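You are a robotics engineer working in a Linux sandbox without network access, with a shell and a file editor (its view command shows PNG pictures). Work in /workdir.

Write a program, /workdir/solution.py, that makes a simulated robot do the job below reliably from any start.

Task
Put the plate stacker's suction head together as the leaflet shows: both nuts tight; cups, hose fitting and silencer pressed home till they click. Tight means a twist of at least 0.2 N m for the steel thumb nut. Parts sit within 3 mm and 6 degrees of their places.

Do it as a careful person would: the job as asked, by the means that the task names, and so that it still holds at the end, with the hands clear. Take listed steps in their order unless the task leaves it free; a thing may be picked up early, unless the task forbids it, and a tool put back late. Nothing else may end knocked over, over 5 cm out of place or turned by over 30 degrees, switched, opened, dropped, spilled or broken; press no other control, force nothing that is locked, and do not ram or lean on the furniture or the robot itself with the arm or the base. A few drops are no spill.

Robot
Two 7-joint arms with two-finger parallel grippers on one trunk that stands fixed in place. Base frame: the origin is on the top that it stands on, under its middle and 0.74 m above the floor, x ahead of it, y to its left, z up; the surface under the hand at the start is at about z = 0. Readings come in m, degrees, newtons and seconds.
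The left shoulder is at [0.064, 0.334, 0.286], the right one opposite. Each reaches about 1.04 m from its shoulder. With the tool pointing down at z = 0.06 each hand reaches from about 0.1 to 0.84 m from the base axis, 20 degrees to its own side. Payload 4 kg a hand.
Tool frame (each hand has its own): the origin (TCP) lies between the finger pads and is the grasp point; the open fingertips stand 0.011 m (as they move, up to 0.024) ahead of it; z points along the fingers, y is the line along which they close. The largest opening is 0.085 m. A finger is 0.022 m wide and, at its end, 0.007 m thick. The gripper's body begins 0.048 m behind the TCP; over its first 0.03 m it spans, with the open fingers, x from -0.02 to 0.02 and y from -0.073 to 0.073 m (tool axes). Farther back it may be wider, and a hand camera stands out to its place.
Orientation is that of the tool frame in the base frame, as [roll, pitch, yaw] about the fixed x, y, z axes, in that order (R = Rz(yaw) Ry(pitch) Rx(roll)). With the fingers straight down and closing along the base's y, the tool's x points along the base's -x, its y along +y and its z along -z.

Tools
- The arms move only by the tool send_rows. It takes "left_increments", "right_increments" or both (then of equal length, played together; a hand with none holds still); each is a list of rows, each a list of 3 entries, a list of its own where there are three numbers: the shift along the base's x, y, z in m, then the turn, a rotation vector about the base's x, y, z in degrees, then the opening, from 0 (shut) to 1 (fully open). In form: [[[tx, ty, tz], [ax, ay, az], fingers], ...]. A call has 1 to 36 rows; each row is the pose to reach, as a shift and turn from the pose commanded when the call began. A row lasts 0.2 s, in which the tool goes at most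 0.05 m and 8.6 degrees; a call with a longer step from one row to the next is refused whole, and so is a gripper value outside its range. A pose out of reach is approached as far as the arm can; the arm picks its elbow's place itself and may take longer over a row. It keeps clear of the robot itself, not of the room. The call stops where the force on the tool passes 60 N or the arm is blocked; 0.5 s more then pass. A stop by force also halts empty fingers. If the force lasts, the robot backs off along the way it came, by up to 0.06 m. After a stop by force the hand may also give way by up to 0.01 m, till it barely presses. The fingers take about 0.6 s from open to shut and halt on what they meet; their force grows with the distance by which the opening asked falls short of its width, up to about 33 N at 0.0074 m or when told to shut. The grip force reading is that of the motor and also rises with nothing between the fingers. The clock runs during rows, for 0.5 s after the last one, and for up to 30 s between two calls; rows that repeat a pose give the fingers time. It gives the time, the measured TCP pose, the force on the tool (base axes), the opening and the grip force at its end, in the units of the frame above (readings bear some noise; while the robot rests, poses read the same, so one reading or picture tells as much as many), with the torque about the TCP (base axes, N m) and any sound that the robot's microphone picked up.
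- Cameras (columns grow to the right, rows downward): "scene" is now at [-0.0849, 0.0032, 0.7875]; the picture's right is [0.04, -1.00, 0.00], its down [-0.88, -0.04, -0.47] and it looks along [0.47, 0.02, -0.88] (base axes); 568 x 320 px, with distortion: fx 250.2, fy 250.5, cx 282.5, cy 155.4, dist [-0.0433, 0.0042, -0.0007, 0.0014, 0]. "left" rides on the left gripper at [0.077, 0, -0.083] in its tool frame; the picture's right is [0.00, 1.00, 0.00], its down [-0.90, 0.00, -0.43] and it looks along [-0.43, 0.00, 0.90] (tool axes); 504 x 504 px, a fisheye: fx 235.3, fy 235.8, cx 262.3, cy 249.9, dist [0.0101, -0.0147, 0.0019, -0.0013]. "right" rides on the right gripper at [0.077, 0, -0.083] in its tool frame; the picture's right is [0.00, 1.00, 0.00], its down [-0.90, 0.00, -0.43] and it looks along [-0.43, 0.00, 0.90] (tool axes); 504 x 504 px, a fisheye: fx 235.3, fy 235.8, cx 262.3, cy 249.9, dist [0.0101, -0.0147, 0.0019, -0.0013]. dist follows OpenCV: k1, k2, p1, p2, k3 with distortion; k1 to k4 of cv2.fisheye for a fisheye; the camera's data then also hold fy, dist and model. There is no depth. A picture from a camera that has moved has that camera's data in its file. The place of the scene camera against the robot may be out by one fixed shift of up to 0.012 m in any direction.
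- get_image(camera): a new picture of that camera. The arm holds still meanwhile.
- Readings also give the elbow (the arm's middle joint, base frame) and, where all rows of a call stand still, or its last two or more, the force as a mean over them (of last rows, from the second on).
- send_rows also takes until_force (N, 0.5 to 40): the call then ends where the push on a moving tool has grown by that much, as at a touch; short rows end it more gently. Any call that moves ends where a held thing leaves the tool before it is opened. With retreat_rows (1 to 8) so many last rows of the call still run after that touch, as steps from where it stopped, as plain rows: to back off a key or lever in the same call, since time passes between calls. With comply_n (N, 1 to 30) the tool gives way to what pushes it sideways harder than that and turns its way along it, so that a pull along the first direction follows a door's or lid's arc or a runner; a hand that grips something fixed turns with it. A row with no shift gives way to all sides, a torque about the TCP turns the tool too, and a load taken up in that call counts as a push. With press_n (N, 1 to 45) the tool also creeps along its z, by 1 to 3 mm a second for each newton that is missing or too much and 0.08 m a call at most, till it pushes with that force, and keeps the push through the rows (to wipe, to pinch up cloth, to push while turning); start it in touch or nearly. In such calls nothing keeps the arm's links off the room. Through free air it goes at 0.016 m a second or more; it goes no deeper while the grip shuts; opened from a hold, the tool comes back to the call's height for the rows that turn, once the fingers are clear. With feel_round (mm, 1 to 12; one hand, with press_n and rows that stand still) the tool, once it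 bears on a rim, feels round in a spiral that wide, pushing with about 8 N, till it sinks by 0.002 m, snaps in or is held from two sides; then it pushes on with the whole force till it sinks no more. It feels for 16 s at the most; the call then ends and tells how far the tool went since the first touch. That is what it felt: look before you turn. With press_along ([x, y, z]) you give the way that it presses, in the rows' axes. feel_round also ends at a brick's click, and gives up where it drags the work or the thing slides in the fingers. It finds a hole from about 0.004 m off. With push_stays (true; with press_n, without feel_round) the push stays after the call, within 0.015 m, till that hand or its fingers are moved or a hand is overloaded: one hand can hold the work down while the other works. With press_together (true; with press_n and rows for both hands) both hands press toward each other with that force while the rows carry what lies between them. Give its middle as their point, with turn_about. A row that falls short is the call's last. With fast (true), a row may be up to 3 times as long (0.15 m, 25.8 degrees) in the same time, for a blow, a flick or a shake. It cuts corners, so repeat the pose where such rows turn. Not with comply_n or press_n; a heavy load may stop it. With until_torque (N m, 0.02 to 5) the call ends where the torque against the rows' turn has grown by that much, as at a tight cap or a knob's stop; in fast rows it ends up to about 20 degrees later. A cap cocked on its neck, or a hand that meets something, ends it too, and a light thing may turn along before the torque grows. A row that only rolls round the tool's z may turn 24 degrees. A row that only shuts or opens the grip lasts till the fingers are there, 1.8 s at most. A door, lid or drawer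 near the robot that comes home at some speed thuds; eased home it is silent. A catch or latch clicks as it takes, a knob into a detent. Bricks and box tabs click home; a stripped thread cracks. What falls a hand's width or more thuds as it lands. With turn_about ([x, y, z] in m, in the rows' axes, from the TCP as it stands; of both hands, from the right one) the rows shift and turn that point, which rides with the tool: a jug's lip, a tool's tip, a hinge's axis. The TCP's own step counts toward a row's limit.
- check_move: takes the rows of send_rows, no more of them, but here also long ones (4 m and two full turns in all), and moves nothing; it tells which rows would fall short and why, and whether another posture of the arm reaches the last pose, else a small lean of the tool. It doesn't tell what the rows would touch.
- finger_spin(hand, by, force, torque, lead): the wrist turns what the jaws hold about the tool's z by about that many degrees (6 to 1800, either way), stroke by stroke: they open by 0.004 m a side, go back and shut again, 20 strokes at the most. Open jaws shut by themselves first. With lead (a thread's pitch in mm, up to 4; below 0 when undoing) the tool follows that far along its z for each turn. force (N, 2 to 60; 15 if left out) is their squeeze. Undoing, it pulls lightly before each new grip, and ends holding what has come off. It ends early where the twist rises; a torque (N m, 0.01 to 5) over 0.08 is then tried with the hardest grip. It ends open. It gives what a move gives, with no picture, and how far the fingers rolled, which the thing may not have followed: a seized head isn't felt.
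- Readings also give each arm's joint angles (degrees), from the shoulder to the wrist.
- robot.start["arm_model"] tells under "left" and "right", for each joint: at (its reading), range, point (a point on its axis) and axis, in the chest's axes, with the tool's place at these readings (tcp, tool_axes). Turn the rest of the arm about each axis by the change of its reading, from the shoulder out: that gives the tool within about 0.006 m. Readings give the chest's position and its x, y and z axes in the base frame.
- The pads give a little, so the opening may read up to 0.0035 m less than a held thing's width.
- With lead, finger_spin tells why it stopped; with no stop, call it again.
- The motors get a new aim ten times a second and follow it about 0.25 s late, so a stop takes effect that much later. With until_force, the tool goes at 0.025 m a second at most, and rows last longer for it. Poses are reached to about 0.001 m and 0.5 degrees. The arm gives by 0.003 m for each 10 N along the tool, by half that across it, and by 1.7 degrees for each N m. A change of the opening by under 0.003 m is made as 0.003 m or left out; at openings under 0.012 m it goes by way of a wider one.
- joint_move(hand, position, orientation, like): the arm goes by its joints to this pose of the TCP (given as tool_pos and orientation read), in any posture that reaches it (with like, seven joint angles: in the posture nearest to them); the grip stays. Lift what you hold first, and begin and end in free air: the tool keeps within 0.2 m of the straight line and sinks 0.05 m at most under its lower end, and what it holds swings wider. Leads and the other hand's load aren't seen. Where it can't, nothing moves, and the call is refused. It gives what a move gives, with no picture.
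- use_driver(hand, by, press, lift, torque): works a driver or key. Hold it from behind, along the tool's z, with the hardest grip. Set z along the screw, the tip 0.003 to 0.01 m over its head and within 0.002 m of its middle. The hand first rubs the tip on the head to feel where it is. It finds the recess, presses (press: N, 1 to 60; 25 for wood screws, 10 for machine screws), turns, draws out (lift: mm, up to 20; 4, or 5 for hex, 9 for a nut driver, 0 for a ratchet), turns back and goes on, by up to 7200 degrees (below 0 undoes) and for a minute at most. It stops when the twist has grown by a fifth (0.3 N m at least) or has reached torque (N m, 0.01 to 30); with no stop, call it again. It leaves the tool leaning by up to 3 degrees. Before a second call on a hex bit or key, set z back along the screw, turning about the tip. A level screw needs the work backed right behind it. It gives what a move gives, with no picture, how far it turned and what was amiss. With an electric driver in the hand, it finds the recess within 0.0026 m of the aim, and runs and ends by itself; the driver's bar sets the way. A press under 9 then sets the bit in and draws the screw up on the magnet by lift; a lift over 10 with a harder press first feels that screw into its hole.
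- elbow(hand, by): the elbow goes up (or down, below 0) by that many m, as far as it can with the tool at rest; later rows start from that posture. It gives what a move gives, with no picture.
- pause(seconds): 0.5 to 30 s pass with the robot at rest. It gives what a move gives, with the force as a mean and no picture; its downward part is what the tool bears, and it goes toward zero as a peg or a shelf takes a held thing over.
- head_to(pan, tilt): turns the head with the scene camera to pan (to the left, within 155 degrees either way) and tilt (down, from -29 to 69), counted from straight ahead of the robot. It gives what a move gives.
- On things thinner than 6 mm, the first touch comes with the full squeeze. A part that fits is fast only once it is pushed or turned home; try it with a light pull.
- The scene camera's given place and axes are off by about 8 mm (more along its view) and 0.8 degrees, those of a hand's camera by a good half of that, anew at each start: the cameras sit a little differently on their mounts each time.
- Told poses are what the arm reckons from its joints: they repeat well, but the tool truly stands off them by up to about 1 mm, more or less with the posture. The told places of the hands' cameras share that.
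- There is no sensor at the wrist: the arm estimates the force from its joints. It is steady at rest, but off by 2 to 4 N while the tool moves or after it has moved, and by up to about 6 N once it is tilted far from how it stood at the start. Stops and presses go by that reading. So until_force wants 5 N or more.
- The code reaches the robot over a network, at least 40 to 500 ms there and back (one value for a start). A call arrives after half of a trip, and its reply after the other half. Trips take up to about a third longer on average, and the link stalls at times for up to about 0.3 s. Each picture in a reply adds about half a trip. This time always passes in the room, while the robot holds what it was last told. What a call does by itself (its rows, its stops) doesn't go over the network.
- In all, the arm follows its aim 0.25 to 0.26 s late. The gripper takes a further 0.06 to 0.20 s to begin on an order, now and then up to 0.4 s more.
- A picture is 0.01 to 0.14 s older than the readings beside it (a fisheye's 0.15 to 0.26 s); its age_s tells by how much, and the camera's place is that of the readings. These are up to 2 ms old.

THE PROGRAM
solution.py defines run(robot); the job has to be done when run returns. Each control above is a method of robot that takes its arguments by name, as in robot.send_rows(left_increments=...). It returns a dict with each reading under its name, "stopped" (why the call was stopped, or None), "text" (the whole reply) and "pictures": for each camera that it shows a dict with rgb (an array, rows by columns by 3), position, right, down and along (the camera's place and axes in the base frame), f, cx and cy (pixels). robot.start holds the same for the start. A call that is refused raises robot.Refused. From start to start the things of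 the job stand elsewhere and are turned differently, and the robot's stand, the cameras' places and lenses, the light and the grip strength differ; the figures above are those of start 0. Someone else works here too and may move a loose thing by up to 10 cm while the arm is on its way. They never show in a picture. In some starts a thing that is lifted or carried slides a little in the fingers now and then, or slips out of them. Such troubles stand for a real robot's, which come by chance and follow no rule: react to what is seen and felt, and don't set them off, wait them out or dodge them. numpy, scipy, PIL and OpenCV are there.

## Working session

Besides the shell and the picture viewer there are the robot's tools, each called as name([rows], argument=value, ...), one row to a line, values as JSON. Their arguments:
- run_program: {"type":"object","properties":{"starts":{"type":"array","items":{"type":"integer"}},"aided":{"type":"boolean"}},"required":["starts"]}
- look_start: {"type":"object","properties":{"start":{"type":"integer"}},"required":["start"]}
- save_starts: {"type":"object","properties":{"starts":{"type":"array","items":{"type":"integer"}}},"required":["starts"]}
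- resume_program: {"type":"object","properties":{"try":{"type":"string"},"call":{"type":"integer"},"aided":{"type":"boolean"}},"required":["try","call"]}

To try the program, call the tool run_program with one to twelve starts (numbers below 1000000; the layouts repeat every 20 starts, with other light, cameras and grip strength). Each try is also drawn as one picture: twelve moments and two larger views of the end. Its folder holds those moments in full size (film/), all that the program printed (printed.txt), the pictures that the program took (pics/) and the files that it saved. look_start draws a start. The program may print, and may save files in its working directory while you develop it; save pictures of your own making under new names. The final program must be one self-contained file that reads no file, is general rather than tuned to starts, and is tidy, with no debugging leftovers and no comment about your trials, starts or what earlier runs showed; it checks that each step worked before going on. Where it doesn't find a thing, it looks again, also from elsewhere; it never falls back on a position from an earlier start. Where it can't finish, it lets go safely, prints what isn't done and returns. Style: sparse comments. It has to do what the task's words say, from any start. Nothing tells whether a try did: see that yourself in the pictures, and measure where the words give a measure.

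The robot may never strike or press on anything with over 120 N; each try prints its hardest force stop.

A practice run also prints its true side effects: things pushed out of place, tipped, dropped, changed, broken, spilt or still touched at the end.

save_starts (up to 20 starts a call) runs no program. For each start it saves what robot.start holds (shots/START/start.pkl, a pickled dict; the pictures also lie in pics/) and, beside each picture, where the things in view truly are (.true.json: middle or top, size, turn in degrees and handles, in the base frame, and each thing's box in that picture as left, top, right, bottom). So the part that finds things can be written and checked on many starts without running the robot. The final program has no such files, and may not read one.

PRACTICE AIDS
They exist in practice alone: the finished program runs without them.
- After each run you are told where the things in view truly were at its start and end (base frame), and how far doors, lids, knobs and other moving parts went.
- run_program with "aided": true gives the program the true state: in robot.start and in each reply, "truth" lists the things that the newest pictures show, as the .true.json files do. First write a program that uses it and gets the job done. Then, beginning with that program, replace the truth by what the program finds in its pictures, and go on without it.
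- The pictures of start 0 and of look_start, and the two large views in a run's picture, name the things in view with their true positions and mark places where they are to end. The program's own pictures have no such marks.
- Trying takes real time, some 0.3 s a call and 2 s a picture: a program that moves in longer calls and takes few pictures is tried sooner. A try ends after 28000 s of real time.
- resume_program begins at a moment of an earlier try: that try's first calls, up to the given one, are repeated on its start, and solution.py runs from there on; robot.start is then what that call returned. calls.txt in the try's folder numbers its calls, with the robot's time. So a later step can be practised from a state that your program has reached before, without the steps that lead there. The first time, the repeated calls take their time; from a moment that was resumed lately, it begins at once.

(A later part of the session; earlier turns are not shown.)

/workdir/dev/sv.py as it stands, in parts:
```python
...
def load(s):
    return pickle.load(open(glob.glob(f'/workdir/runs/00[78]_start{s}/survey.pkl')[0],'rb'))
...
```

```bash
cd /workdir && cat src/e3_sight.py src/f_arm.py
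```

```text
# ---------------------------------------------------------------- finding parts

# Per skin: weight, mean and spread of log brightness, log red/green and log blue/green, all relative to the table.
LOOKS = {
    TABLE: [(3.0, (0, 0, 0), (0.08, 0.016, 0.022))],
    SHADE: [(0.4, (-0.35, 0.005, -0.01), (0.2, 0.025, 0.04))],
    STEEL: [(0.6, (-0.1, -0.085, 0.19), (0.42, 0.03, 0.05)), (0.4, (-0.55, -0.02, 0.05), (0.28, 0.035, 0.07))],
    DARK: [(1.0, (-0.95, -0.06, 0.16), (0.35, 0.04, 0.08)), (0.3, (-1.8, 0, 0.05), (0.5, 0.1, 0.2))],
    PLEATS: [(0.5, (-0.2, -0.03, 0.08), (0.3, 0.022, 0.04))],
    BRASS: [(0.6, (-0.3, 0.14, -0.7), (0.35, 0.06, 0.22)), (0.4, (-1.1, 0.24, -1.0), (0.5, 0.13, 0.38))],
    BRONZE: [(0.5, (-0.5, 0.22, -0.3), (0.3, 0.07, 0.11))],
    BLUE: [(1.0, (-0.55, -0.55, 0.68), (0.4, 0.16, 0.16))],
    RED: [(1.0, (-0.65, 0.74, -0.4), (0.45, 0.16, 0.22))],
}
MAY_SHOW = [(TABLE, SHADE, 1), (STEEL, SHADE, 1), (STEEL, DARK, 0.6), (STEEL, PLEATS, 0.5), (DARK, STEEL, 0.3), (PLEATS, SHADE, 0.5),
            (PLEATS, STEEL, 0.3), (BRASS, BRONZE, 0.4), (BRONZE, BRASS, 0.2)]
PASSES_FOR = {TABLE: [TABLE], STEEL: [STEEL, DARK, BLUE, PLEATS, TABLE], BLUE: [BLUE, DARK], DARK: [DARK, STEEL],
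              PLEATS: [PLEATS, STEEL, DARK], BRASS: [BRASS, BRONZE, DARK], BRONZE: [BRONZE, BRASS],
              RED: [RED, BRONZE, DARK], OTHER: list(range(SHADE))}
RANGE = 0.4


def grown(mask, by):
    return cv2.dilate(mask.astype(np.uint8), cv2.getStructuringElement(cv2.MORPH_ELLIPSE, (2 * by + 1,) * 2)) > 0


def backdrop(view, shapes):
    """Per pixel the distance to the nearest of the shapes, and its skin."""
    h, w = view.rgb.shape[:2]
    uv = np.stack(np.meshgrid(np.arange(0.5, w, 2), np.arange(0.5, h, 2)), -1)
    rays = view.rays(uv)
    depth, skin = np.full(uv.shape[:2], 9.0, np.float32), np.full(uv.shape[:2], OTHER, np.uint8)
    for shape in shapes + view.robot:
        away, size = shape.pose.p - view.cam.p, np.linalg.norm(shape.half)
        i = np.nonzero(rays @ away > (np.sqrt(away @ away - size ** 2) if away @ away > size ** 2 else -np.inf))
        far = shape.hit(view.cam.p, rays[i])
        skin[i] = np.where(far < depth[i], shape.skin, skin[i])
        depth[i] = np.minimum(far, depth[i])
    skin[~view.inside(uv, 3)], depth[~view.inside(uv, 3)] = OTHER, 0
    return [cv2.resize(layer, (w, h), interpolation=cv2.INTER_NEAREST) for layer in (depth, skin)]


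def skin_odds(view, table):
    """How likely each pixel shows each skin, with the light taken from the table around it."""
    log = np.log(view.rgb + 4)
    colour = np.dstack([log.mean(-1), log[..., 0] - log[..., 1], log[..., 2] - log[..., 1]])
    colour -= np.median(colour[table], 0)
    plain = np.float32(table & (np.abs(colour) < (0.45, 0.04, 0.055)).all(-1))[..., None]
    small = cv2.resize(np.dstack([colour * plain, plain]), (63, 63), interpolation=cv2.INTER_AREA)
    light = cv2.resize(cv2.GaussianBlur(small, (0, 0), 2.5), colour.shape[1::-1])
    colour -= light[..., :3] / (light[..., 3:] + 0.02)
    odds = np.array([sum(weight / np.prod(spread) * np.exp(-0.5 * (((colour - np.float32(mean)) / np.float32(spread)) ** 2).sum(-1))
                         for weight, mean, spread in LOOKS[skin]) for skin in sorted(LOOKS)], np.float32)
    odds /= odds.sum(0) + 0.02
    mixed = odds.copy()
    for skin, look, share in MAY_SHOW:
        mixed[skin] += share * odds[look]
    return mixed[:SHADE]


def appraise(view, shapes):
    """Notes in the view how much each pixel speaks for each skin and against what the shapes would show there."""
    view.depth, skin = backdrop(view, shapes)
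    table = (skin == TABLE) & (view.depth < 0.6)
    odds = skin_odds(view, table if table.sum() > 500 else skin != OTHER)
    near = {s: grown(skin == s, 7 if s == OTHER else 2) for s in PASSES_FOR}
    passes = np.zeros(odds.shape, bool)
    for s, mask in near.items():
        passes[PASSES_FOR[s]] |= mask
    passes[[STEEL, DARK, PLEATS]] |= near[BLUE] & near[TABLE]
    expected = np.where(passes, odds, 0).max(0)
    view.gain = np.float16(np.log(odds + 0.05) - np.log(expected + 0.05))
    view.gain[:, skin == OTHER] = 0
    view.table = np.float16(odds[TABLE])
    return view


def paint(view, kind, pose):
    """The pixels that the part would cover in the picture, and their skins."""
    uv = view.project(pose(kind.pieces))
    corner = np.floor(uv.min((0, 1))).astype(int)
    w, h = np.ceil(uv.max((0, 1))).astype(int) - corner + 1
    patch = np.zeros((h, w), np.uint8)
    eye = pose.local(view.cam.p)[2]
    for i in np.argsort([-abs((a[1] + b[1]) / 2 - eye) for a, b, _ in kind.sections]):
        cv2.fillConvexPoly(patch, cv2.convexHull(np.int32((uv[i] - corner) * 16)), kind.sections[i][2], shift=4)
    rows, columns = np.nonzero(patch)
    return rows + corner[1], columns + corner[0], patch[rows, columns]


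def evidence(view, kind, pose, shifts, taken=None):
    """The gain of each pixel of the part for each shift of it; nan where it is hidden."""
    middle = pose(kind.length / 2 * EZ)
    rows, columns, skins = paint(view, kind, pose)
    thin = 1 + len(rows) // 500
    du, dv = np.int32(np.round(view.project(middle + shifts) - view.project(middle))).T
    h, w = view.depth.shape
    at = np.clip(rows[::thin] + dv[:, None], 0, h - 1), np.clip(columns[::thin] + du[:, None], 0, w - 1)
    gain = np.float32(view.gain[skins[::thin], at[0], at[1]])
    hidden = view.depth[at] < np.linalg.norm(middle - view.cam.p) - 0.6 * np.abs(kind.pieces).max() - 0.005
    return np.where(hidden if taken is None else hidden | taken[at], np.nan, gain), thin


def support(views, kind, pose, shifts, taken):
    total = np.zeros(len(shifts))
    for view in views:
        gain, thin = evidence(view, kind, pose, shifts, taken.get(view))
        total += np.nansum(gain, 1) * thin
    return total


def verdict(view, part):
    """Whether the part shows where it is believed to be: its mean gain, or None where the view cannot tell."""
    if not watching([view], part.middle):
        return None
    gain = evidence(view, part.kind, part.pose, grid(0.002, 0.001))[0]
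    gain = gain[np.nansum(gain, 1).argmax()]
    telling = np.abs(np.nan_to_num(gain)) > 0.5
    return float(gain[telling].mean()) if telling.mean() > 0.4 else None


def watching(views, point):
    found = []
    for view in views:
        uv, far = view.project(point), np.linalg.norm(point - view.cam.p)
        if far < RANGE and view.inside(uv, 15) and view.depth[int(uv[1]), int(uv[0])] > far - 0.02:
            found.append(view)
    return found


def witnesses(views, part):
    """The newest view, and the three nearest of the others that show something at the part's place."""
    near = sorted(watching(views[1:], part.middle), key=lambda view: np.linalg.norm(view.cam.p - part.middle))
    return views[:1] + list(itertools.islice((view for view in near if (verdict(view, part) or 0) > -1), 3))


def covered(view, parts):
    mask = np.zeros(view.depth.shape, bool)
    for part in parts:
        if view.inside(view.project(part.middle), -80):
            rows, columns, _ = paint(view, part.kind, part.pose)
            mask[np.clip(rows, 0, mask.shape[0] - 1), np.clip(columns, 0, mask.shape[1] - 1)] = True
    return mask


def blobs(view, parts):
    """Patches that neither the station nor a known part accounts for: their ray, area and share of each skin."""
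    odd = (view.gain[1:].max(0) > 1.5) & ~grown(covered(view, parts), 3) & (view.depth < RANGE)
    odd = cv2.morphologyEx(np.uint8(odd), cv2.MORPH_CLOSE, np.ones((3, 3), np.uint8))
    odd = cv2.morphologyEx(odd, cv2.MORPH_OPEN, np.ones((3, 3), np.uint8))
    n, labels, stats, centres = cv2.connectedComponentsWithStats(odd)
    for i in 1 + np.argsort(-stats[1:, 4]):
        mask = labels == i
        area = stats[i, 4] * (np.median(view.depth[mask]) / view.f[0]) ** 2
        if area > 1.1e-4:
            yield view.rays(centres[i]), area, np.bincount(view.gain[1:, mask].argmax(0) + 1, minlength=8) / mask.sum()


def levels(fixtures, point):
    """Heights of the tops under and next to a point."""
    rays = unit(np.array([(x, y, -1) for x in (-0.004, 0, 0.004) for y in (-0.004, 0, 0.004)]))
    tops = 2 + np.min([s.hit(np.r_[point[:2], 2], rays) for s in fixtures if s.skin != OTHER], 0) * rays[:, 2]
    return {round(z, 3) for z in tops if -0.01 < z < 0.08}


def identify(views, ray, kinds, fixtures, others):
    """The resting part of one of the kinds that best accounts for what the first view shows along the ray."""
    first, taken = views[0], {}
    taken[first] = covered(first, others)

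    def at_height(z):
        return first.cam.p + ray * (z - first.cam.p[2]) / min(ray[2], -0.1)

    floors = [z for z in set().union(*(levels(fixtures, at_height(z)) for z in (0.01, 0.025, 0.04, 0.06, 0.08)))
              if z in levels(fixtures, at_height(z + 0.012))]
    guesses = []
    for kind in kinds:
        shifts = grid(0.05, 0.005) if kind is PLATE else grid(0.014, 0.002)
        for rest, z in itertools.product(kind.rests(), floors + [0.012] * (kind is PLATE)):
            pose = rest.shifted(at_height(z + rest(kind.length / 2 * EZ)[2]) * (1, 1, 0) + z * EZ)
            total = support([first], kind, pose, shifts, taken)
            guesses.append((total.max(), Part(kind, pose.shifted(shifts[total.argmax()]))))
    if not guesses:
        return None
    guesses.sort(key=lambda guess: -guess[0])
    views = witnesses(views, guesses[0][1])
    taken.update({view: covered(view, others) for view in views[1:]})
    best, found, tried = 0.0, None, collections.Counter()
    for total, part in guesses:
        sort = part.kind, round(part.pose.axis[2])
        tried[sort] += 1
        if tried[sort] <= 4 and total > 0.55 * guesses[0][0]:
            total = settle(views, part, taken) * np.mean([sharpness(view, part) for view in views])
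            total *= 1 if part.pose.axis[2] > 0.9 else 0.9
            if total > best:
                best, found = total, part
                part.range = min(np.linalg.norm(view.cam.p - part.middle) for view in views) if len(views) > 2 else RANGE
    return found


def settle(views, part, taken):
    """Shifts and turns the part on its support to where the views back it best."""
    for reach, yaws in ((0.006, (0,)), (0.002, (0, -7, 7)), (0.001, (0, -3, 3))):
        shifts = grid(reach, 0.001)
        level = abs(part.pose.axis[2]) > 0.99 and part.kind is not PLATE
        poses = [part.moved(np.r_[0, 0, 0, 0, 0, np.radians(yaw) * (0.3 if part.kind is PLATE else 1)]) for yaw in yaws[:1 if level else 3]]
        totals = np.array([support(views, part.kind, pose, shifts, taken) for pose in poses])
        i, k = np.unravel_index(totals.argmax(), totals.shape)
        part.pose = poses[i].shifted(shifts[k])
    return totals.max()


def sharpness(view, part):
    """How much of the part's outline lies on edges of the picture, from 0 to 1."""
    points, tangents = part_edges(view, part.kind, part.pose, [])
    if len(points) < 10:
        return 0.5
    steps = view.steps(*view.normals(part.pose(points), tangents @ part.pose.R.T), np.array([-0.7, 0, 0.7])).max(1)
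    return float((steps / (steps + 8)).mean())


def likely_kinds(area, shares):
    if area > 0.0016 and shares[[STEEL, DARK]].sum() > 0.7:
        return [PLATE]
    kinds = [BUSH, SILENCER] * int(shares[BRASS] + shares[BRONZE] > 0.25) + [CUP] * int(shares[RED] > 0.25)
    return kinds + [FITTING] * int(shares[BLUE] > 0.15) + [NUT, FILTER, STEM] * int(shares[[STEEL, DARK, PLEATS]].sum() > 0.6)


def part_edges(view, kind, pose, shapes):
    points, tangents = kind.edges(pose.local(view.cam.p))
    seen = view.in_sight(pose(points), shapes) & view.in_sight(pose(points), [s.placed(pose) for s in kind.core], 0.0004)
    return points[seen], tangents[seen]


def refine(views, part, spread, shapes, reaches=(3, 2, 1.5)):
    """Fits the part's outline to the views; all but the first may be off by a little. Returns the share that fits."""
    def place(v, i):
        return part.moved(v).shifted(v[3 + 3 * i:6 + 3 * i] * (i > 0)), views[i].cam

    spread = np.r_[spread, [0.0005] * 3 * (len(views) - 1)]
    v, share = fit_edges(views, place, lambda v, i: part_edges(views[i], part.kind, place(v, i)[0], shapes),
                         np.zeros(len(spread)), spread, reaches)
    part.pose = part.moved(v)
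    return share


def measure(views, part, others, shapes):
    """Pins down the pose of a resting part; one that lies may also lean on something."""
    views = witnesses(views, part)
    taken = {view: covered(view, others) for view in views}
    kind, spread = part.kind, np.r_[0.002, 0.002, 0.0004, np.radians([0.3, 0.3, 3])]
    if abs(part.pose.axis[2]) < 0.95:
        centred = kind.resting(part.pose.R)
        floor = part.middle - centred(kind.length / 2 * EZ)
        level = unit(np.cross(EZ, part.pose.axis))
        options = [Part(kind, kind.resting(turn(np.radians(lean) * level) @ part.pose.R).shifted(floor))
                   for lean in (0, 8, -8, 16, -16, 24, -24, 32, -32)]
        scores = [settle(views, option, taken) * np.mean([sharpness(view, option) for view in views]) for option in options]
        part.pose = options[np.argmax(scores * np.r_[1.04, np.ones(8)])].pose
        spread = np.r_[0.002, 0.002, 0.0007, np.radians([3, 3, 4])]
    elif kind is not STEM:
        settle(views, part, taken)
    return refine(views[:3], part, spread, shapes)


def find_leaflet(views, station):
    """The middle of the leaflet's lower edge: there is table in front of it and beside it, but not on it."""
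    slope = turn(np.radians(30) * EY)
    edge = [(0, y, 0.004) for y in np.linspace(-0.2, 0.2, 21)]
    sides = np.array([(0, y, z) for y in (-0.21, 0.21) for z in np.linspace(0.01, 0.08, 8)])
    inner = np.vstack([np.add(edge, 0.004 * EZ), sides * (1, 0.975, 1)]) @ slope.T
    outer = np.vstack([np.add(edge, -0.008 * EX), (sides * (1, 1.025, 1)) @ slope.T])
    pose, best = station * Pose((0.24, 0, 0)), 0.0
    for shifts, yaws in ((grid(0.12, 0.008), range(-16, 17, 2)), (grid(0.008, 0.002), (-1, -0.5, 0, 0.5, 1))):
        scores = np.zeros((len(yaws), len(shifts)))
        for view, (i, yaw) in itertools.product(views, enumerate(yaws)):
            turned = Pose(pose.p, about_z(yaw) @ pose.R)
            table = np.float32(view.table) * (view.depth > 0.12) * (view.depth < 2)
            clear = np.float32(view.depth > 0.12)
            a, b = (view.project(turned(points) + shifts[:, None]) for points in (outer, inner))
            scores[i] += ((sample(table, a) - sample(table, b)) * sample(clear, a) * sample(clear, b)).sum(1)
        i, k = np.unravel_index(scores.argmax(), scores.shape)
        pose, best = Pose(pose.p + shifts[k], about_z(yaws[i]) @ pose.R), scores.max()
    return pose if best > 25 else None


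# ---------------------------------------------------------------- one arm

class Arm:
    """Poses are in the frame of the measured station; bias leads from the arm's own readings to it."""

    def __init__(self, robot, side):
        self.robot, self.side = robot, side
        self.chain = Chain(robot.start['arm_model'][side], np.array(robot.start['chest position']))
        self.bias = np.zeros(3)
        self.read(robot.start)
        self.aim, self.grip = self.told, 1.0
        self.mount = Pose(CAMERA_AT, (self.told.inv() * camera_pose(robot.start['pictures'][side])).R)
        self.load, self.parked = [], False

    def read(self, reply):
        def of(name):
            return reply[f'{self.side}_{name}']
        self.reply = reply
        self.told = Pose(of('tool_pos'), Rotation.from_euler('xyz', of('orientation'), degrees=True).as_matrix())
        self.q = np.radians(of('joint angles'))
        self.width, self.force = of('grip_width'), np.array(of('wrist_force'))

    @property
    def pose(self):
        return self.told.shifted(self.bias)

    @property
    def goal(self):
        return self.aim.shifted(self.bias)

    def call(self, control, aim, **arguments):
        try:
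            reply = getattr(self.robot, control)(**arguments)
        except self.robot.Refused as refusal:
            raise Trouble(f'{control} was refused: {refusal}') from None
        self.read(reply)
        self.parked = False
        astray = aim is None or reply['stopped'] or any('out of reach' in key for key in reply)
        self.aim = self.told if astray else aim
        return reply

    def rows(self, goal, step):
        shift, twist = goal.p - self.goal.p, np.degrees(rotvec(goal.R @ self.aim.R.T))
        n = int(np.clip(np.ceil(max(np.linalg.norm(shift) / step, np.linalg.norm(twist) / 6)), 1, 30))
        return [[(shift * k / n).tolist(), (twist * k / n).tolist(), self.grip] for k in range(1, n + 1)]

    def line(self, goal, step=0.025, hold=0, **options):
        rows = self.rows(goal, step)
        aim = None if 'press_n' in options else goal.shifted(-self.bias)
        return self.call('send_rows', aim, **{f'{self.side}_increments': rows + rows[-1:] * hold}, **options)

    def set_width(self, width):
        self.grip = float(np.clip(width / 0.085, 0, 1))
        return self.line(self.goal)

    def swing(self, q):
        pose = self.chain.pose(q)
        orientation = Rotation.from_matrix(pose.R).as_euler('xyz', degrees=True)
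        return self.call('joint_move', pose, hand=self.side, position=pose.p.tolist(), orientation=orientation.tolist(),
                         like=np.degrees(q).tolist())

    def column(self):
        return rod(self.chain.foot * (1, 1, 0), self.chain.foot + 0.175 * EZ, 0.047, pad=0.004)

    def upright(self):
        """The room that the upper arm takes when it is parked."""
        return rod(self.chain.foot + 0.1 * EZ, self.chain.foot + 0.56 * EZ, 0.062)

    def shapes(self):
        points = self.chain.forward(self.q[None])[0][0]
        return [self.column(), rod(points[1], points[3], 0.058), rod(points[3], points[5], 0.055),
                rod(points[5], self.pose((0, 0, -0.1)), 0.048), block((-40, 100), (-75, 75), (-170, 24)).placed(self.pose)]

    def spheres(self, width=None):
        points, radii = gripper_spheres(self.width if width is None else width)
        extra = np.vstack([np.zeros((0, 3))] + [s.surface(0.012) for s in self.load])
        return np.vstack([points, extra]), np.r_[radii, np.zeros(len(extra))]
```

```bash
cd /workdir && cat src/g_cell.py src/h_planner.py
```

```text
# ---------------------------------------------------------------- moving about the station

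SWIVELS = (0, 25, -25, 50, -50, 75, -75)


def stack(poses):
    return np.array([pose.p for pose in poses]), np.array([pose.R for pose in poses])


def spread_out(points, p, R):
    return points @ R.transpose(0, 2, 1) + p[:, None]


class Cell:
    """Both arms, what stands around them, and moves that keep clear of it."""

    def __init__(self, robot):
        self.robot = robot
        self.arms = [Arm(robot, 'left'), Arm(robot, 'right')]
        self.station = None
        self.fixtures = POST + [block((-2000, 2000), (-2000, 2000), (-100, 120))]
        self.leaflet = []
        self.parts, self.views = [], []

    def other(self, arm):
        return self.arms[arm is self.arms[0]]

    def scenery(self, but=()):
        return self.fixtures + self.leaflet + [s for part in self.parts if part not in but for s in part.shapes()]

    def obstacles(self, arm, but=()):
        rival = self.other(arm)
        return self.scenery(but) + [rival.column(), rival.upright()]

    def loose(self, kind=None):
        return [part for part in self.parts if not part.fitted and kind in (None, part.kind)]

    def observe(self, view):
        """Brings the list of loose parts up to date with a new picture."""
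        appraise(view, self.scenery(self.loose()))
        self.views = [view] + self.views[:19]
        for part in self.loose():
            score = verdict(view, part)
            nearer = np.linalg.norm(part.middle - view.cam.p) < 0.9 * part.range
            if score is not None and (score < -0.3 or (not part.sure and (score < 0.8 or nearer))):
                self.parts.remove(part)
                if score > -1.5:
                    self.recognise(unit(part.middle - view.cam.p), next(k for k in ALIKE if part.kind in k))
        for ray, area, shares in blobs(view, self.loose()):
            self.recognise(ray, likely_kinds(area, shares))
        return view

    def recognise(self, ray, kinds):
        part = identify(self.views, ray, kinds, self.fixtures, self.loose())
        if part and (verdict(self.views[0], part) or 0) > 0.8:
            if all(shape.distance(part.middle) > 0.002 for other in self.parts for shape in other.shapes()):
                self.parts.append(part)

    def limb_gap(self, arm, q, shapes):
        points = arm.chain.forward(q)[0]
        return clearance(shapes, *limb_spheres(points), enough=0.06)

    def postures(self, arm, poses, rises, near=None):
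        """For each pose the best joint angles at the last of the rises above it, and their cost."""
        chain, (p, R) = arm.chain, stack(poses)
        q, good = chain.postures(p, R, SWIVELS)
        n = q.shape[1]
        q, good, p, R = q.reshape(-1, 7), good.ravel(), np.repeat(p, n, 0), np.repeat(R, n, 0)
        cost = np.where(good, 0.5 * np.abs(q[:, 2]) + 0.15 * np.abs(q[:, 4]) + 0.3 * (q[:, 5] < 0), np.inf)
        shapes = self.fixtures + self.leaflet + [self.other(arm).column(), self.other(arm).upright()]
        for rise in (0, *rises):
            i = np.flatnonzero(np.isfinite(cost) & (chain.margins(q).min(1) > 0))
            if not len(i):
                return q[::n], np.full(len(poses), np.inf)
            q[i], reached = chain.track(q[i], p[i] + rise * EZ, R[i])
            margin, gap = chain.margins(q[i]), self.limb_gap(arm, q[i], shapes)
            penalty = (np.maximum(1 - margin / (25, 15, 25, 10, 25, 15, 25), 0) ** 2).sum(1) + (0.06 - gap) * 10
            good = reached & (margin > (6, 6, 6, 1.5, 6, 4, 6)).all(1) & (gap > 0.01)
            cost, before = np.full(len(q), np.inf), cost
            cost[i] = np.where(good, before[i] + penalty / (1 + len(rises)), np.inf)
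        cost += 0.12 * np.abs(q - (arm.q if near is None else near)).max(1)
        best = cost.reshape(-1, n).argmin(1) + n * np.arange(len(poses))
        return q[best], cost[best]

    def route_gaps(self, arm, route):
        q = np.vstack([np.linspace(a, b, int(np.abs(b - a).max() / 0.05) + 2) for a, b in zip(route, route[1:])])
        points, _, R = arm.chain.forward(q)
        shapes = self.scenery() + self.other(arm).shapes()
        local, radii = arm.spheres()
        hand = clearance(shapes + [arm.column()], spread_out(local, points[:, -1], R), radii)
        return np.minimum(hand, self.limb_gap(arm, q, shapes))

    def routes(self, arm, goal):
        def raised(q, rise):
            pose = arm.chain.pose(q)
            higher = arm.chain.track(q[None], pose.p[None] + rise * EZ, pose.R[None], 6)[0][0]
            return np.clip(higher, arm.chain.low + 0.02, arm.chain.high - 0.02)

        def tucked(q):
            return np.r_[q[0], np.radians([-5, 0, 95, 0, 90]), q[6]]

        yield [goal]
        for a, b in ((0.05, 0), (0, 0.05), (0.05, 0.05), (0.12, 0.05), (0.05, 0.12), (0.12, 0.12), (0.22, 0.22)):
            yield [raised(arm.q, a)] * bool(a) + [raised(goal, b)] * bool(b) + [goal]
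        for rise in (0.08, 0.16):
            start, end = raised(arm.q, rise), raised(goal, rise)
            for middle in ([tucked((start + end) / 2)], [tucked(start), tucked(end)]):
                yield [start, *middle, end, goal]

    def travel(self, arm, goal):
        """Goes by the joints to a posture in free air, after the other arm has made way."""
        if not self.other(arm).parked:
            self.park(self.other(arm))
        self.follow(arm, goal)

    def follow(self, arm, goal):
        for route in self.routes(arm, goal):
            gaps = self.route_gaps(arm, [arm.q] + route)
            if gaps.min() >= min(0.02, gaps[0] - 0.002, gaps[-1] - 0.002):
                break
        else:
            raise Trouble(f'no clear way for the {arm.side} arm')
        for a, b in zip([arm.q] + route, route):
            legs = int(np.abs(b - a)[:6].max() / np.radians(65)) + 1
            for q in np.linspace(a, b, legs + 1)[1:]:
                if arm.swing(q)['stopped']:
                    raise Trouble(arm.reply['stopped'])

    def park(self, arm):
        side = np.sign(arm.chain.foot[1]) * arm.chain.signs[0]
        self.follow(arm, np.r_[np.radians([85 * side, 0, 0, 100, 0, 80]), np.clip(arm.q[6], -2.6, 2.6)])
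        arm.parked = True

    def look(self, arm):
        """A picture from the arm's camera at rest."""
        picture = self.robot.get_image(camera=arm.side)['pictures'][arm.side]
        own = [s.placed(arm.pose) for s in sum(gripper_shapes(arm.width), [])]
        body = own + [arm.column()] + self.other(arm).shapes()
        return View(picture, arm.pose * arm.mount, arm.pose, arm.width, body)

    def vantage(self, arm, point, distance, avoid=()):
        """A posture from which the camera sees the point well, from another side than the places to avoid."""
        poses, costs = [], []
        for yaw, tilt, aside in itertools.product(range(0, 360, 30), (-25, -10, 5, 20), (0.0, 0.35)):
            R = attitude(yaw, tilt)
            ray = R @ turn(aside * EY) @ arm.mount.axis
            poses.append(Pose(point - distance * ray - R @ arm.mount.p, R))
            same = sum(max(0.0, 1 - angle(ray, point - place) / 30) for place in avoid)
            costs.append((angle(ray, -EZ) / 40) ** 2 + 0.3 * aside + abs(tilt) / 150 + 2 * same)
        p, R = stack(poses)
        shapes = self.obstacles(arm) + [arm.column()]
        local, radii = arm.spheres(0.085)
        free = clearance(shapes, spread_out(local, p, R), radii) > 0.02
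        back = unit(p + R @ arm.mount.p - point)
        blocked = sum(np.any([s.hit(point + 0.02 * d + 0.012 * EZ, back) < distance for s in self.fixtures + shapes[-6:]], 0)
                      for d in (EX, -EX, EY, -EY))
        q, cost = self.postures(arm, poses, ())
        cost = np.where(free, cost + costs + 0.4 * blocked, np.inf)
        return q[cost.argmin()], cost.min()

    def look_at(self, point, distance, avoid=()):
        options = [(*self.vantage(arm, point, distance, avoid), arm) for arm in self.arms if not arm.load]
        q, cost, arm = min(options, key=lambda option: option[1] + 0.5 * option[2].parked)
        if not np.isfinite(cost):
            raise Trouble('no place to look from')
        self.travel(arm, q)
        if arm.width < 0.08:
            arm.set_width(0.085)
        return self.look(arm)

    def find_station(self):
        """Finds the blue fixture plate roughly with the scene camera."""
        self.park(self.arms[1])
        self.park(self.arms[0])
        for pan in (None, 0, 35, -35):
            if pan is not None:
                self.robot.head_to(pan=pan, tilt=62)
            picture = self.robot.get_image(camera='scene')['pictures']['scene']
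            pose = rough_station(View(picture, camera_pose(picture)))
            if pose:
                return self.set_station(pose)
        raise Trouble('the fixture was not found')

    def set_station(self, pose):
        self.station = pose
        self.fixtures = POST + [s.placed(pose) for s in FIXTURES]
        self.leaflet = leaflet_shapes(pose * Pose((0.24, 0, 0)), spare=0.04)

    def calibrate(self, arm, first):
        """Measures from turned views of the bar how the camera sits on the hand, and where the bar is for this arm."""
        views = []
        side = np.sign(arm.chain.foot[1])
        for yaw, y, z, tilt in ((0, 0.0, 0.13, 0), (90, 0.0, 0.15, 0), (180, 0.0, 0.13, 0), (150, 0.02, 0.17, -15)):
            poses = [self.station * Pose((0, y * side + dy, z), attitude(yaw * s, tilt)) for s in (1, -1) for dy in (0, -0.05 * side)]
            q, cost = self.postures(arm, poses, ())
            if np.isfinite(cost.min()):
                self.travel(arm, q[(cost + (0, 0.5, 0, 0.5)).argmin()])
                arm.set_width(0.085)
                views.append(self.look(arm))
        if len(views) < 3:
            raise Trouble('the bar is out of reach')
        mount, bar, share = fit_mount(views, arm.mount, self.station)
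        if share < 0.6:
            raise Trouble('the bar does not show as expected')
        arm.mount = mount
        if first:
            self.set_station(Pose(bar.p * (1, 1, 0), bar.R))
        arm.bias = arm.bias + self.station.p - bar.p
        return views


# ---------------------------------------------------------------- choosing how to take a part and set it down

HOVER = 0.05


class Stance:
    """One way to have the tool at a part: the part's pose, the tool's, the opening, and the posture above it."""

    def __init__(self, part, tool, opening, cost):
        self.part, self.tool, self.opening, self.cost, self.q = part, tool, opening, cost, None


class Plan:
    def __init__(self, arm, grasp, pick, place):
        self.arm, self.grasp, self.pick, self.place = arm, grasp, pick, place
        self.cost = grasp.cost + pick.cost + place.cost + 0.4 * arm.parked


def rolled(kind, pose):
    """The poses that a part's symmetry makes equal; on a lying part some have their y axis level."""
    if kind is not PLATE:
        y = unit(np.cross(EZ, pose.axis)) if abs(pose.axis[2]) < 0.97 else unit(np.cross(pose.axis, EX))
        pose = Pose(pose.p, np.column_stack([np.cross(y, pose.axis), y, pose.axis]))
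    return [pose * Pose(R=about_z(roll)) for roll in kind.rolls]


def free_stances(kind, grasp, poses, shapes, margins):
    """Those of the part's poses at which the open hand can come down from above."""
    pairs = [(pose, pose * grasp.tool) for pose in poses]
    pairs = [(pose, tool) for pose, tool in pairs if tool.axis[2] < -0.45 and abs(tool.R[2, 1]) < 0.3]
    best = {}
    for rank, margin in enumerate(margins if pairs else ()):
        opening = min(0.085, (2 * kind.radius if kind is CUP else kind.width) + 2 * margin)
        local, radii = gripper_spheres(opening)
        p, R = stack([tool for _, tool in pairs])
        points = spread_out(local, p, R)
        raised = [s for s in shapes if s.skin != TABLE]
        gaps = np.min([clearance(raised, points + rise * EZ, radii + 0.003 * (radii > 0.01), 0.012)
                       for rise in (0, 0.012, 0.028, HOVER)], 0)
        gaps[(points[..., 2] - radii).min(1) < 0.0007] = -1
        for i in np.flatnonzero(gaps > 0.0009):
            cost = 1.5 * (1 - min(gaps[i], 0.008) / 0.008) ** 2 + 0.4 * rank + 4 * abs(R[i, 2, 1])
            if i not in best or cost < best[i].cost:
                best[i] = Stance(*pairs[i], opening, cost)
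    return list(best.values())


def best_stance(cell, arm, stances, rise, near=None):
    if not stances:
        return None
    p, R = stack([s.tool for s in stances])
    local, radii = gripper_spheres(stances[0].opening)
    points = spread_out(local[radii > 0], p, R)
    columns = [a.column() for a in cell.arms] + [cell.other(arm).upright()]
    gaps = np.minimum(*(clearance(columns, points + up * EZ, radii[radii > 0]) for up in (0, rise)))
    q, cost = cell.postures(arm, [s.tool for s in stances], (rise / 2, rise), near)
    cost = np.where(gaps > 0.008, cost + [s.cost for s in stances] + 30 * (0.03 - gaps), np.inf)
    i = cost.argmin()
    if not np.isfinite(cost[i]):
        return None
    chosen = Stance(stances[i].part, stances[i].tool, stances[i].opening, cost[i])
    chosen.q = q[i]
    return chosen


def make_plan(cell, part, goals, rise, tilts, arms):
    """The cheapest way to bring the part with one hand to one of the goal poses, coming down from rise above it."""
    kind, best = part.kind, None
    starts, shapes = rolled(kind, part.pose), cell.scenery([part])
    ends = [pose for goal in goals for pose in rolled(kind, goal)]
    for tilt in tilts:
        facing = [pose for pose in starts if (pose.R @ attitude(0, tilt))[2, 2] < -0.45]
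        usable = (g for g in kind.grasps(tilt) if any(pose(g.corners)[:, 2].min() > 0.0009 for pose in facing))
        for grasp in itertools.islice(usable, 2):
            if best and grasp.cost + 1 > best.cost:
                break
            picks = free_stances(kind, grasp, facing, shapes, (0.007, 0.004))
            raised = [pose.shifted(grasp.short * EZ) for pose in ends]
            places = free_stances(kind, grasp, raised, shapes, (0.003,)) if picks else []
            for arm in arms if places else ():
                pick = best_stance(cell, arm, picks, HOVER)
                place = pick and best_stance(cell, arm, places, rise, pick.q)
                if place and (not best or Plan(arm, grasp, pick, place).cost < best.cost):
                    best = Plan(arm, grasp, pick, place)
            if places:
                break
    return best
```

```bash
cd /workdir && cat dev/survey_main.py dev/phys2_main.py dev/sv.py dev/fake.py dev/t_det.py dev/par.sh dev/t_f.py dev/mont.py; ls runs shots
```

```text
def run(robot):
    import pickle, time
    c = Cell(robot); keep = []
    get = robot.get_image
    def spy(camera):
        r = get(camera=camera); keep.append(dict(camera=camera, picture=r['pictures'][camera], truth=r.get('truth'))); return r
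    class Proxy:
        def __getattr__(s, k): return spy if k == 'get_image' else getattr(robot, k)
    c.robot = Proxy()
    def note(view, arm, tag):
        k = keep[-1] if tag != 'cal' else None
        return dict(tool=(view.tool.p, view.tool.R), cam=(view.cam.p, view.cam.R), width=view.width, robot=[(s.pose.p, s.pose.R, s.half, s.round) for s in view.robot], tag=tag)
    c.find_station(); print('rough', c.station.p, rotvec(c.station.R)[2], time.process_time())
    out = []
    for i, arm in enumerate(c.arms):
        n = len(keep); old = arm.mount
        views = c.calibrate(arm, i == 0)
        d = old.inv() * arm.mount
        print(arm.side, 'mount', (d.p * 1e3).round(2), np.degrees(rotvec(d.R)).round(2), 'bar', c.station.p.round(4), round(np.degrees(rotvec(c.station.R)[2]), 2), 'bias', (arm.bias * 1e3).round(2), 't', arm.reply['t'], round(time.process_time()))
        for v, k in zip(views, keep[n:]):
            v.tool = v.tool.shifted(arm.bias); v.cam = v.tool * arm.mount; out.append({**k, **note(v, arm, 'cal')})
    for x, y in ((0.15, -0.14), (0.15, -0.42), (-0.15, -0.42), (-0.15, -0.14), (-0.15, 0.14), (-0.15, 0.42), (0.15, 0.42), (0.15, 0.14)):
        try:
            v = c.look_at(c.station((x, y, 0)), 0.27); out.append({**keep[-1], **note(v, None, 'survey')})
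        except Trouble as e: print('T', x, y, e)
    print('t', max(a.reply['t'] for a in c.arms), time.process_time())
    pickle.dump(dict(station=(c.station.p, c.station.R), views=out, truth0=robot.start.get('truth')), open('survey.pkl', 'wb'))


def brief(r, side):
    keys = [k for k in r if not k.startswith(('left_', 'right_', 'chest', 'head')) and k not in ('pictures', 'truth', 'text', 't', 'stopped') and 'joints allow' not in k]
    return f"t{r['t']:.0f} z {r[side + '_tool_pos']} F {r[side + '_wrist_force']} w {r[side + '_grip_width']} " + str({k: str(r[k])[:110] for k in keys})

NAMES = {'hose fitting': FITTING, 'dust filter': FILTER, 'guide bush': BUSH, 'plunger stem': STEM, 'steel thumb nut': NUT, 'suction cup': CUP, 'keeper plate': PLATE}

def from_truth(truth):
    parts = []
    for t in truth:
        k = NAMES.get(t['name'])
        if k: parts.append(Part(k, Pose(np.array(t['centre']) - k.length / 2 * EZ, about_z(t['yaw']) if k is PLATE else np.eye(3))))
    return parts

def show(robot, arm, kind):
    r = robot.get_image(camera=arm.side)
    print('   truth', [(t['centre'], t['tilt']) for t in r.get('truth', []) if NAMES.get(t['name']) is kind])
    return r

def do(c, kind, xy, seat, rim, force=8, tilts=(0, 15, -15, 30, -30, 45, -45)):
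    import time
    part = next(p for p in c.parts if p.kind is kind and not p.fitted)
    goal = c.station * Pose((*xy, seat), about_z(90))
    rise = rim - seat + 0.03
    t0 = time.process_time()
    plan = make_plan(c, part, [goal], rise, tilts, c.arms)
    arm, g = plan.arm, plan.grasp
    print('==', kind.name, arm.side, 'tilt', g.tilt, 'low', round(g.low, 4), 'cost', round(plan.cost, 2), 'cpu', round(time.process_time() - t0, 1))
    c.travel(arm, plan.pick.q); arm.set_width(plan.pick.opening)
    arm.line(plan.pick.tool.shifted(0.01 * EZ), 0.015); arm.line(plan.pick.tool, 0.005, hold=1)
    print('  grip', brief(arm.set_width(0), arm.side))
    c.parts.remove(part); arm.load = [s.placed(g.tool.inv()) for s in kind.body]
    arm.line(plan.pick.tool.shifted(HOVER * EZ), 0.012)
    c.travel(arm, plan.place.q)
    arm.line(plan.place.tool.shifted((rim - seat + 0.006) * EZ), 0.01, hold=1)
    show(c.robot, arm, kind)
    r = arm.line(plan.place.tool.shifted(-0.002 * EZ), 0.003, until_force=force)
    left = arm.pose.p[2] - plan.place.tool.p[2]
    print('  down', round(left * 1e3, 1), brief(r, arm.side))
    if left > rim - seat - 0.002 and kind is not NUT:
        r = arm.line(arm.goal, hold=1, press_n=10, feel_round=4, press_along=[0, 0, -1])
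        print('  feel', round((arm.pose.p[2] - plan.place.tool.p[2]) * 1e3, 1), r['text'][:600])
    if kind in (CUP, FITTING):
        for f in (12, 20, 30):
            r = arm.line(arm.goal, hold=5, press_n=f, press_along=[0, 0, -1])
            print('  press', f, round((arm.pose.p[2] - plan.place.tool.p[2]) * 1e3, 1), brief(r, arm.side))
            show(c.robot, arm, kind)
    if kind is NUT:
        return arm, part, plan, goal
    arm.set_width(plan.place.opening); arm.load = []
    arm.line(arm.goal.shifted(0.05 * EZ), 0.012)
    show(c.robot, arm, kind)
    part.pose, part.fitted = goal, True; c.parts.append(part)


def run(robot):
    robot.start['pictures'] = {s: robot.get_image(camera=s)['pictures'][s] for s in ('left', 'right')}
    c = Cell(robot); c.set_station(Pose((0.2399, -0.0898, 0), about_z(-0.1)))
    c.leaflet = leaflet_shapes(c.station * Pose((0.26, 0, 0)))
    arm = c.arms[1]; c.arms[0].parked = True; arm.grip = arm.width / 0.085
    r = arm.call('finger_spin', None, hand=arm.side, by=1800, lead=1.25, torque=0.4); print(brief(r, arm.side), r['right_ft_torque'])
    show(robot, arm, NUT)
    r = arm.call('finger_spin', None, hand=arm.side, by=120, lead=1.25, torque=0.4); print(brief(r, arm.side), r['right_ft_torque'])
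    show(robot, arm, NUT)
    arm.line(arm.goal.shifted(0.06 * EZ))
    c.parts = [Part(CUP, c.station * Pose((-0.042, -0.217 - 0.042 * k, 0.02))) for k in range(4)]
    c.parts += [Part(STEM, c.station * Pose((*xy, 0.035))) for xy in BORES] + [Part(PLATE, c.station * Pose((0, 0, 0.067), about_z(90))), Part(NUT, c.station * Pose((0, 0.078, 0.073)))]
    a = unit((-0.087, 0.996, 0))
    c.parts += [Part(FITTING, Pose(np.array((0.4728, -0.4035, 0.008)) - 0.02 * a, frame_of(a)))]
    do(c, CUP, BORES[0], 0.091, 0.1005)
    do(c, CUP, BORES[1], 0.091, 0.1005)
    do(c, FITTING, AIR_IN, 0.039, BAR_TOP, tilts=(30, 40, 50, 60))
import pickle,glob,sys,numpy as np
def files(): return sorted(glob.glob('/workdir/runs/00[78]_start*/survey.pkl'),key=lambda f:int(f.split('start')[1].split('/')[0]))
def load(s):
    return pickle.load(open(glob.glob(f'/workdir/runs/00[78]_start{s}/survey.pkl')[0],'rb'))
def views(d):
    import solution as S
    out=[]
    for v in d['views']:
        rob=[S.Shape(S.Pose(p,R),h,round=r) for p,R,h,r in v['robot']]
        w=S.View(v['picture'],S.Pose(*v['cam']),S.Pose(*v['tool']),v['width'],rob); w.truth=v['truth']; w.raw=v['picture']['rgb']; out.append(w)
    return out
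def ortho(w,c,half,res=0.0002):
    import solution as S
    a=np.arange(half,-half,-res); X,Y=np.meshgrid(c[0]+a,c[1]+a,indexing='ij')
    return S.sample(w.raw.astype(np.float32),w.project(np.stack([X,Y,0*X+c[2]],-1))).clip(0,255).astype(np.uint8)
def nearest(ws,c,n=1):
    import solution as S
    c=np.array(c); ok=[w for w in ws if w.in_sight(c[None],[])[0]]
    return sorted(ok,key=lambda w:np.linalg.norm(w.cam.p-c)/max(.05,-S.unit(c-w.cam.p)[2]))[:n]
import sys,pickle,numpy as np,time
sys.path.insert(0,'/workdir'); sys.path.insert(0,'/workdir/dev')
from solution import *
class Fake:
    Refused=RuntimeError
    def __init__(s,n): s.start=pickle.load(open(f'/workdir/shots/{n}/start.pkl','rb'))
def cell(n,xy):
    c=Cell(Fake(n)); c.set_station(Pose((*xy,0))); return c
import sys; sys.path.insert(0,'/workdir/dev'); sys.path.insert(0,'/workdir')
from sv import *
from fake import *
from PIL import Image
def overlay(w,parts,scale=1):
    im=cv2.resize(np.ascontiguousarray(w.raw),None,fx=scale,fy=scale,interpolation=cv2.INTER_CUBIC)
    for p in parts:
        pts,_=part_edges(w,p.kind,p.pose,[])
        for u in w.project(p.pose(pts)): cv2.circle(im,tuple(int(a) for a in (u+.5)*scale),1,(0,255,0),-1)
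    return im
def detect(s):
    d=load(s); ws=views(d); c=Cell(Fake(s)); c.set_station(Pose(*d['station']))
    for w in ws[:8]: appraise(w,c.fixtures)
    c.leaflet=leaflet_shapes(find_leaflet(ws[:8],c.station))
    c.parts=[Part(STEM,c.station*Pose(p),True) for p in STEM_RACK]+[Part(PLATE,c.station*PLATE_REST,True)]
    for w in ws: c.observe(w)
    for p in c.parts:
        vs=sorted(watching(c.views,p.middle),key=lambda v:np.linalg.norm(v.cam.p-p.middle))
        p.views=vs; p.share=measure(vs,p,[o for o in c.parts if o is not p],c.scenery([p]))
    return c,ws
if __name__=='__main__':
  for s in map(int,sys.argv[1:]):
    t=time.time(); c,ws=detect(s); tr={}
    for w in ws:
        for x in w.truth: tr[tuple(x['centre'])]=x
    out=[]; errs=[]; left=list(c.parts)
    for x in tr.values():
        k=NAMES.get(x['name'])
        if not k: continue
        m=min(c.parts,key=lambda p:np.linalg.norm(p.middle-x['centre'])); e=np.linalg.norm(m.middle-x['centre'])*1e3; tl=angle(m.pose.axis,EZ)
        if e<15 and m in left: left.remove(m)
        if m.kind is k and e<2.8 and abs(tl-x['tilt'])<4: errs.append(e)
        else: out.append(f"  BAD {x['name']} {x['centre']} tilt {x['tilt']} -> {m.kind.name} e {e:.1f} tilt {tl:.0f}")
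    print(s,'ok',len(errs),'max',round(max(errs),1),'cpu',round(time.time()-t),'extra',' '.join(f'{p.kind.name[-5:]}{(p.middle*1e3).round().astype(int).tolist()}t{angle(p.pose.axis,EZ):.0f}' for p in left[:7])); 
    for o in out: print(o)
    ims=[]
    for p in sorted(c.parts,key=lambda p:abs(p.pose.axis[2]))[:2]+[[q for q in c.parts if q.kind is k][0] for k in (BUSH,CUP,NUT,FILTER,STEM)]:
        w=p.views[0]; u=((w.project(p.middle)+.5)*5).astype(int); im=np.pad(overlay(w,[p],5),((100,100),(100,100),(0,0))); ims.append(im[u[1]:u[1]+200,u[0]:u[0]+200])
    Image.fromarray(np.hstack(ims)).save(f'/tmp/ov{s}.png')
    pickle.dump([(p.kind.name,p.pose.p,p.pose.R) for p in c.parts],open(f'/tmp/det{s}.pkl','wb'))
#!/bin/bash
# usage: par.sh script.py "a b c" "d e f"
export OMP_NUM_THREADS=1
python $1 $2 > /tmp/a.txt 2>&1 &
python $1 $3 > /tmp/b.txt 2>&1
wait; cat /tmp/a.txt /tmp/b.txt
import sys; sys.path.insert(0,'/workdir/dev'); sys.path.insert(0,'/workdir')
from t_det import *
pal=np.array([(0,0,0),(200,200,200),(90,90,130),(120,200,120),(255,220,0),(200,120,60),(40,90,255),(255,0,0)])
rows=[]
for s,xy in ((4,(0.356,-0.125)),(14,(0.204,-0.416))):
    d=load(s); ws=views(d); c=Cell(Fake(s)); c.set_station(Pose(*d['station'])); c.leaflet=[]
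    for w in ws: appraise(w,c.scenery())
    p=Part(FILTER,Pose((*xy,0))); vs=sorted(watching(ws,p.middle),key=lambda v:np.linalg.norm(v.cam.p-p.middle))[:4]
    q=identify(vs,unit(p.middle-vs[0].cam.p),[NUT],c.fixtures,[])
    for x in (p,q): print(s,x.kind.name,round(settle(vs,x,{})),[round(sharpness(v,x),2) for v in vs],[verdict(v,x) and round(verdict(v,x),1) for v in vs])
    ims=[]
    for w in vs:
        u=((w.project(p.middle)+.5)*4).astype(int); cut=lambda im:np.pad(im,((100,100),(100,100),(0,0)))[u[1]+20:u[1]+180,u[0]+20:u[0]+180]
        g=np.float32(w.gain)[[STEEL,DARK,PLEATS]].transpose(1,2,0); m=cv2.resize(np.uint8(np.clip(g*40+128,0,255)),None,fx=4,fy=4,interpolation=0)
        ims+=[cut(overlay(w,[p],4)),cut(m)]
    rows.append(np.hstack(ims))
Image.fromarray(np.vstack(rows)).save('/tmp/m.png')
import sys
from PIL import Image, ImageDraw
def mont(fs,out,cols=4,crop=None,scale=1,gain=1.0,rot=True):
    ims=[]
    for f in fs:
        im=Image.open(f).convert('RGB')
        if rot and 'scene' not in f: im=im.rotate(180)
        if crop: im=im.crop(crop)
        if gain!=1: im=im.point(lambda v:min(255,int(255*(v/255)**(1/gain))))
        im=im.resize((int(im.width*scale),int(im.height*scale)),Image.LANCZOS)
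        ImageDraw.Draw(im).text((2,2),f.split('/')[-1],fill=(255,255,0)); ims.append(im)
    w=max(i.width for i in ims); h=max(i.height for i in ims)
    o=Image.new('RGB',(w*min(cols,len(ims)),h*((len(ims)+cols-1)//cols)))
    for i,im in enumerate(ims): o.paste(im,((i%cols)*w,(i//cols)*h))
    o.save(out)
runs:
002_start0
003_start0
004_start0
005_start0
006_start0
007_start0
008_start10
008_start11
008_start14
008_start15
008_start2
008_start3
008_start4
008_start6
008_start7
008_start8
009_start15
010_start15
011_start15
012_start15
013_start15

shots:
0
1
10
11
12
13
14
15
16
17
18
19
2
3
4
5
6
7
8
9
```

```bash
cd /workdir && ls shots/0 shots/0/pics && python - <<'E'
import json,glob
for s in range(20):
    t={}
    for f in glob.glob(f'shots/{s}/pics/*.true.json'):
        d=json.load(open(f))
        for x in (d if isinstance(d,list) else d.get('things',d)):
            t[(x['name'],tuple(x['centre']))]=x
    if s==0: print(list(t.values())[0], sorted({k[0] for k in t}))
    bar=[k[1] for k in t if 'bar' in k[0] or 'manifold' in k[0]]
    print(s, bar[:1], ' '.join(f"{k[0].split()[-1][:4]}{[round(a*1000) for a in k[1]]}t{round(x.get('tilt',0))}" .replace(' ','') for k,x in sorted(t.items()) if any(w in k[0] for w in ('bush','nut','filter','fitting','silencer'))))
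E
```

```text
shots/0:
pics
start.pkl

shots/0/pics:
000_left.json
000_left.png
000_left.true.json
000_right.json
000_right.png
000_right.true.json
000_scene.json
000_scene.png
000_scene.true.json
{'name': 'guide bush', 'centre': [0.324, 0.254, 0.009], 'size': [0.022, 0.022, 0.032], 'yaw': -140.0, 'tilt': 83, 'foot_top_z': [-0.007, 0.026], 'box': [382, 117, 403, 135]} ['dust filter', 'guide bush', 'keeper plate', 'plunger stem', 'steel thumb nut', 'suction cup']
0 [] filt[406,-159,19]t0 bush[136,34,16]t0 bush[277,301,16]t0 bush[324,254,9]t83 bush[381,-35,16]t0 nut[116,-448,8]t0 nut[402,-340,8]t0
1 [] filt[471,-493,19]t0 bush[112,15,16]t0 bush[166,-242,16]t0 bush[248,175,16]t0 bush[387,-179,16]t0 nut[276,-666,8]t0 nut[484,-419,8]t0
2 [] filt[144,-224,19]t0 bush[72,227,16]t0 bush[181,236,16]t0 bush[337,45,24]t0 bush[381,147,16]t0 nut[90,-234,8]t0 nut[444,-254,8]t0
3 [] filt[167,-196,19]t0 bush[153,22,16]t0 bush[168,-78,16]t0 bush[337,-16,24]t0 bush[433,-36,16]t0 nut[360,-405,8]t0 nut[462,-103,8]t0
4 [] filt[356,-125,19]t0 bush[174,126,16]t0 bush[303,217,13]t60 bush[390,161,16]t0 bush[390,485,16]t0 nut[184,-4,8]t0 nut[497,-232,8]t0
5 [] filt[482,-187,19]t0 bush[189,161,16]t0 bush[332,464,16]t0 bush[373,122,16]t0 bush[379,191,16]t0 nut[406,-27,8]t0 nut[478,73,8]t0
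6 [] filt[358,-248,19]t0 bush[93,13,16]t0 bush[118,250,16]t0 bush[283,258,16]t0 bush[435,202,16]t0 nut[147,-386,8]t0 nut[381,-79,8]t0
7 [] filt[324,-168,19]t0 bush[-5,-84,16]t0 bush[54,-195,16]t0 bush[120,-140,9]t83 bush[141,-219,24]t0 nut[-9,-229,8]t0 nut[59,-588,8]t0
8 [] filt[331,-102,19]t0 bush[39,211,16]t0 bush[130,43,16]t0 bush[320,58,16]t0 bush[371,88,16]t0 nut[317,-266,8]t0 nut[479,-347,8]t0
9 [] filt[331,-597,19]t0 bush[135,93,16]t0 bush[140,-97,16]t0 bush[181,22,16]t0 bush[457,-50,16]t0 nut[408,-343,8]t0 nut[448,-502,8]t0
10 [] filt[435,-233,19]t0 bush[38,249,16]t0 bush[347,-59,16]t0 bush[350,-7,16]t0 bush[433,10,16]t0 nut[102,-247,8]t0 nut[367,-120,8]t0
11 [] filt[49,-245,19]t0 bush[58,255,16]t0 bush[143,120,16]t0 bush[309,50,9]t83 bush[420,114,16]t0 nut[392,-12,8]t0 nut[403,-338,8]t0
12 [] filt[195,-93,19]t0 bush[159,165,16]t0 bush[167,268,16]t0 bush[402,-2,16]t0 bush[448,400,16]t0 nut[383,-137,8]t0 nut[457,-222,8]t0
13 [] filt[333,-500,19]t0 bush[133,259,16]t0 bush[321,376,16]t0 bush[411,-94,16]t0 bush[486,180,16]t0 nut[196,-167,8]t0 nut[384,-221,8]t0
14 [] filt[204,-416,19]t0 bush[124,-96,16]t0 bush[185,-85,16]t0 bush[208,319,16]t0 bush[446,224,16]t0 nut[60,-469,8]t0 nut[417,-265,8]t0
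15 [] filt[377,-236,19]t0 bush[296,362,16]t0 bush[319,-19,16]t0 bush[357,-147,16]t0 bush[436,161,16]t0 nut[78,-249,8]t0 nut[388,-393,8]t0
16 [] filt[326,-336,19]t0 bush[98,243,16]t0 bush[123,-93,16]t0 bush[332,210,16]t0 bush[344,343,16]t0 nut[198,-248,8]t0 nut[458,-211,8]t0
17 [] filt[330,133,19]t0 bush[131,-15,16]t0 bush[176,196,16]t0 bush[291,82,24]t0 bush[394,106,16]t0 nut[393,-292,8]t0 nut[420,48,8]t0
18 [] filt[77,48,19]t0 bush[57,579,16]t0 bush[114,162,16]t0 bush[119,219,16]t0 bush[515,428,16]t0 nut[117,-166,8]t0 nut[305,-113,8]t0
19 [] filt[194,-704,19]t0 bush[102,-158,16]t0 bush[104,93,16]t0 bush[176,-89,16]t0 bush[306,-93,24]t0 nut[177,-610,8]t0 nut[189,-370,8]t0
```

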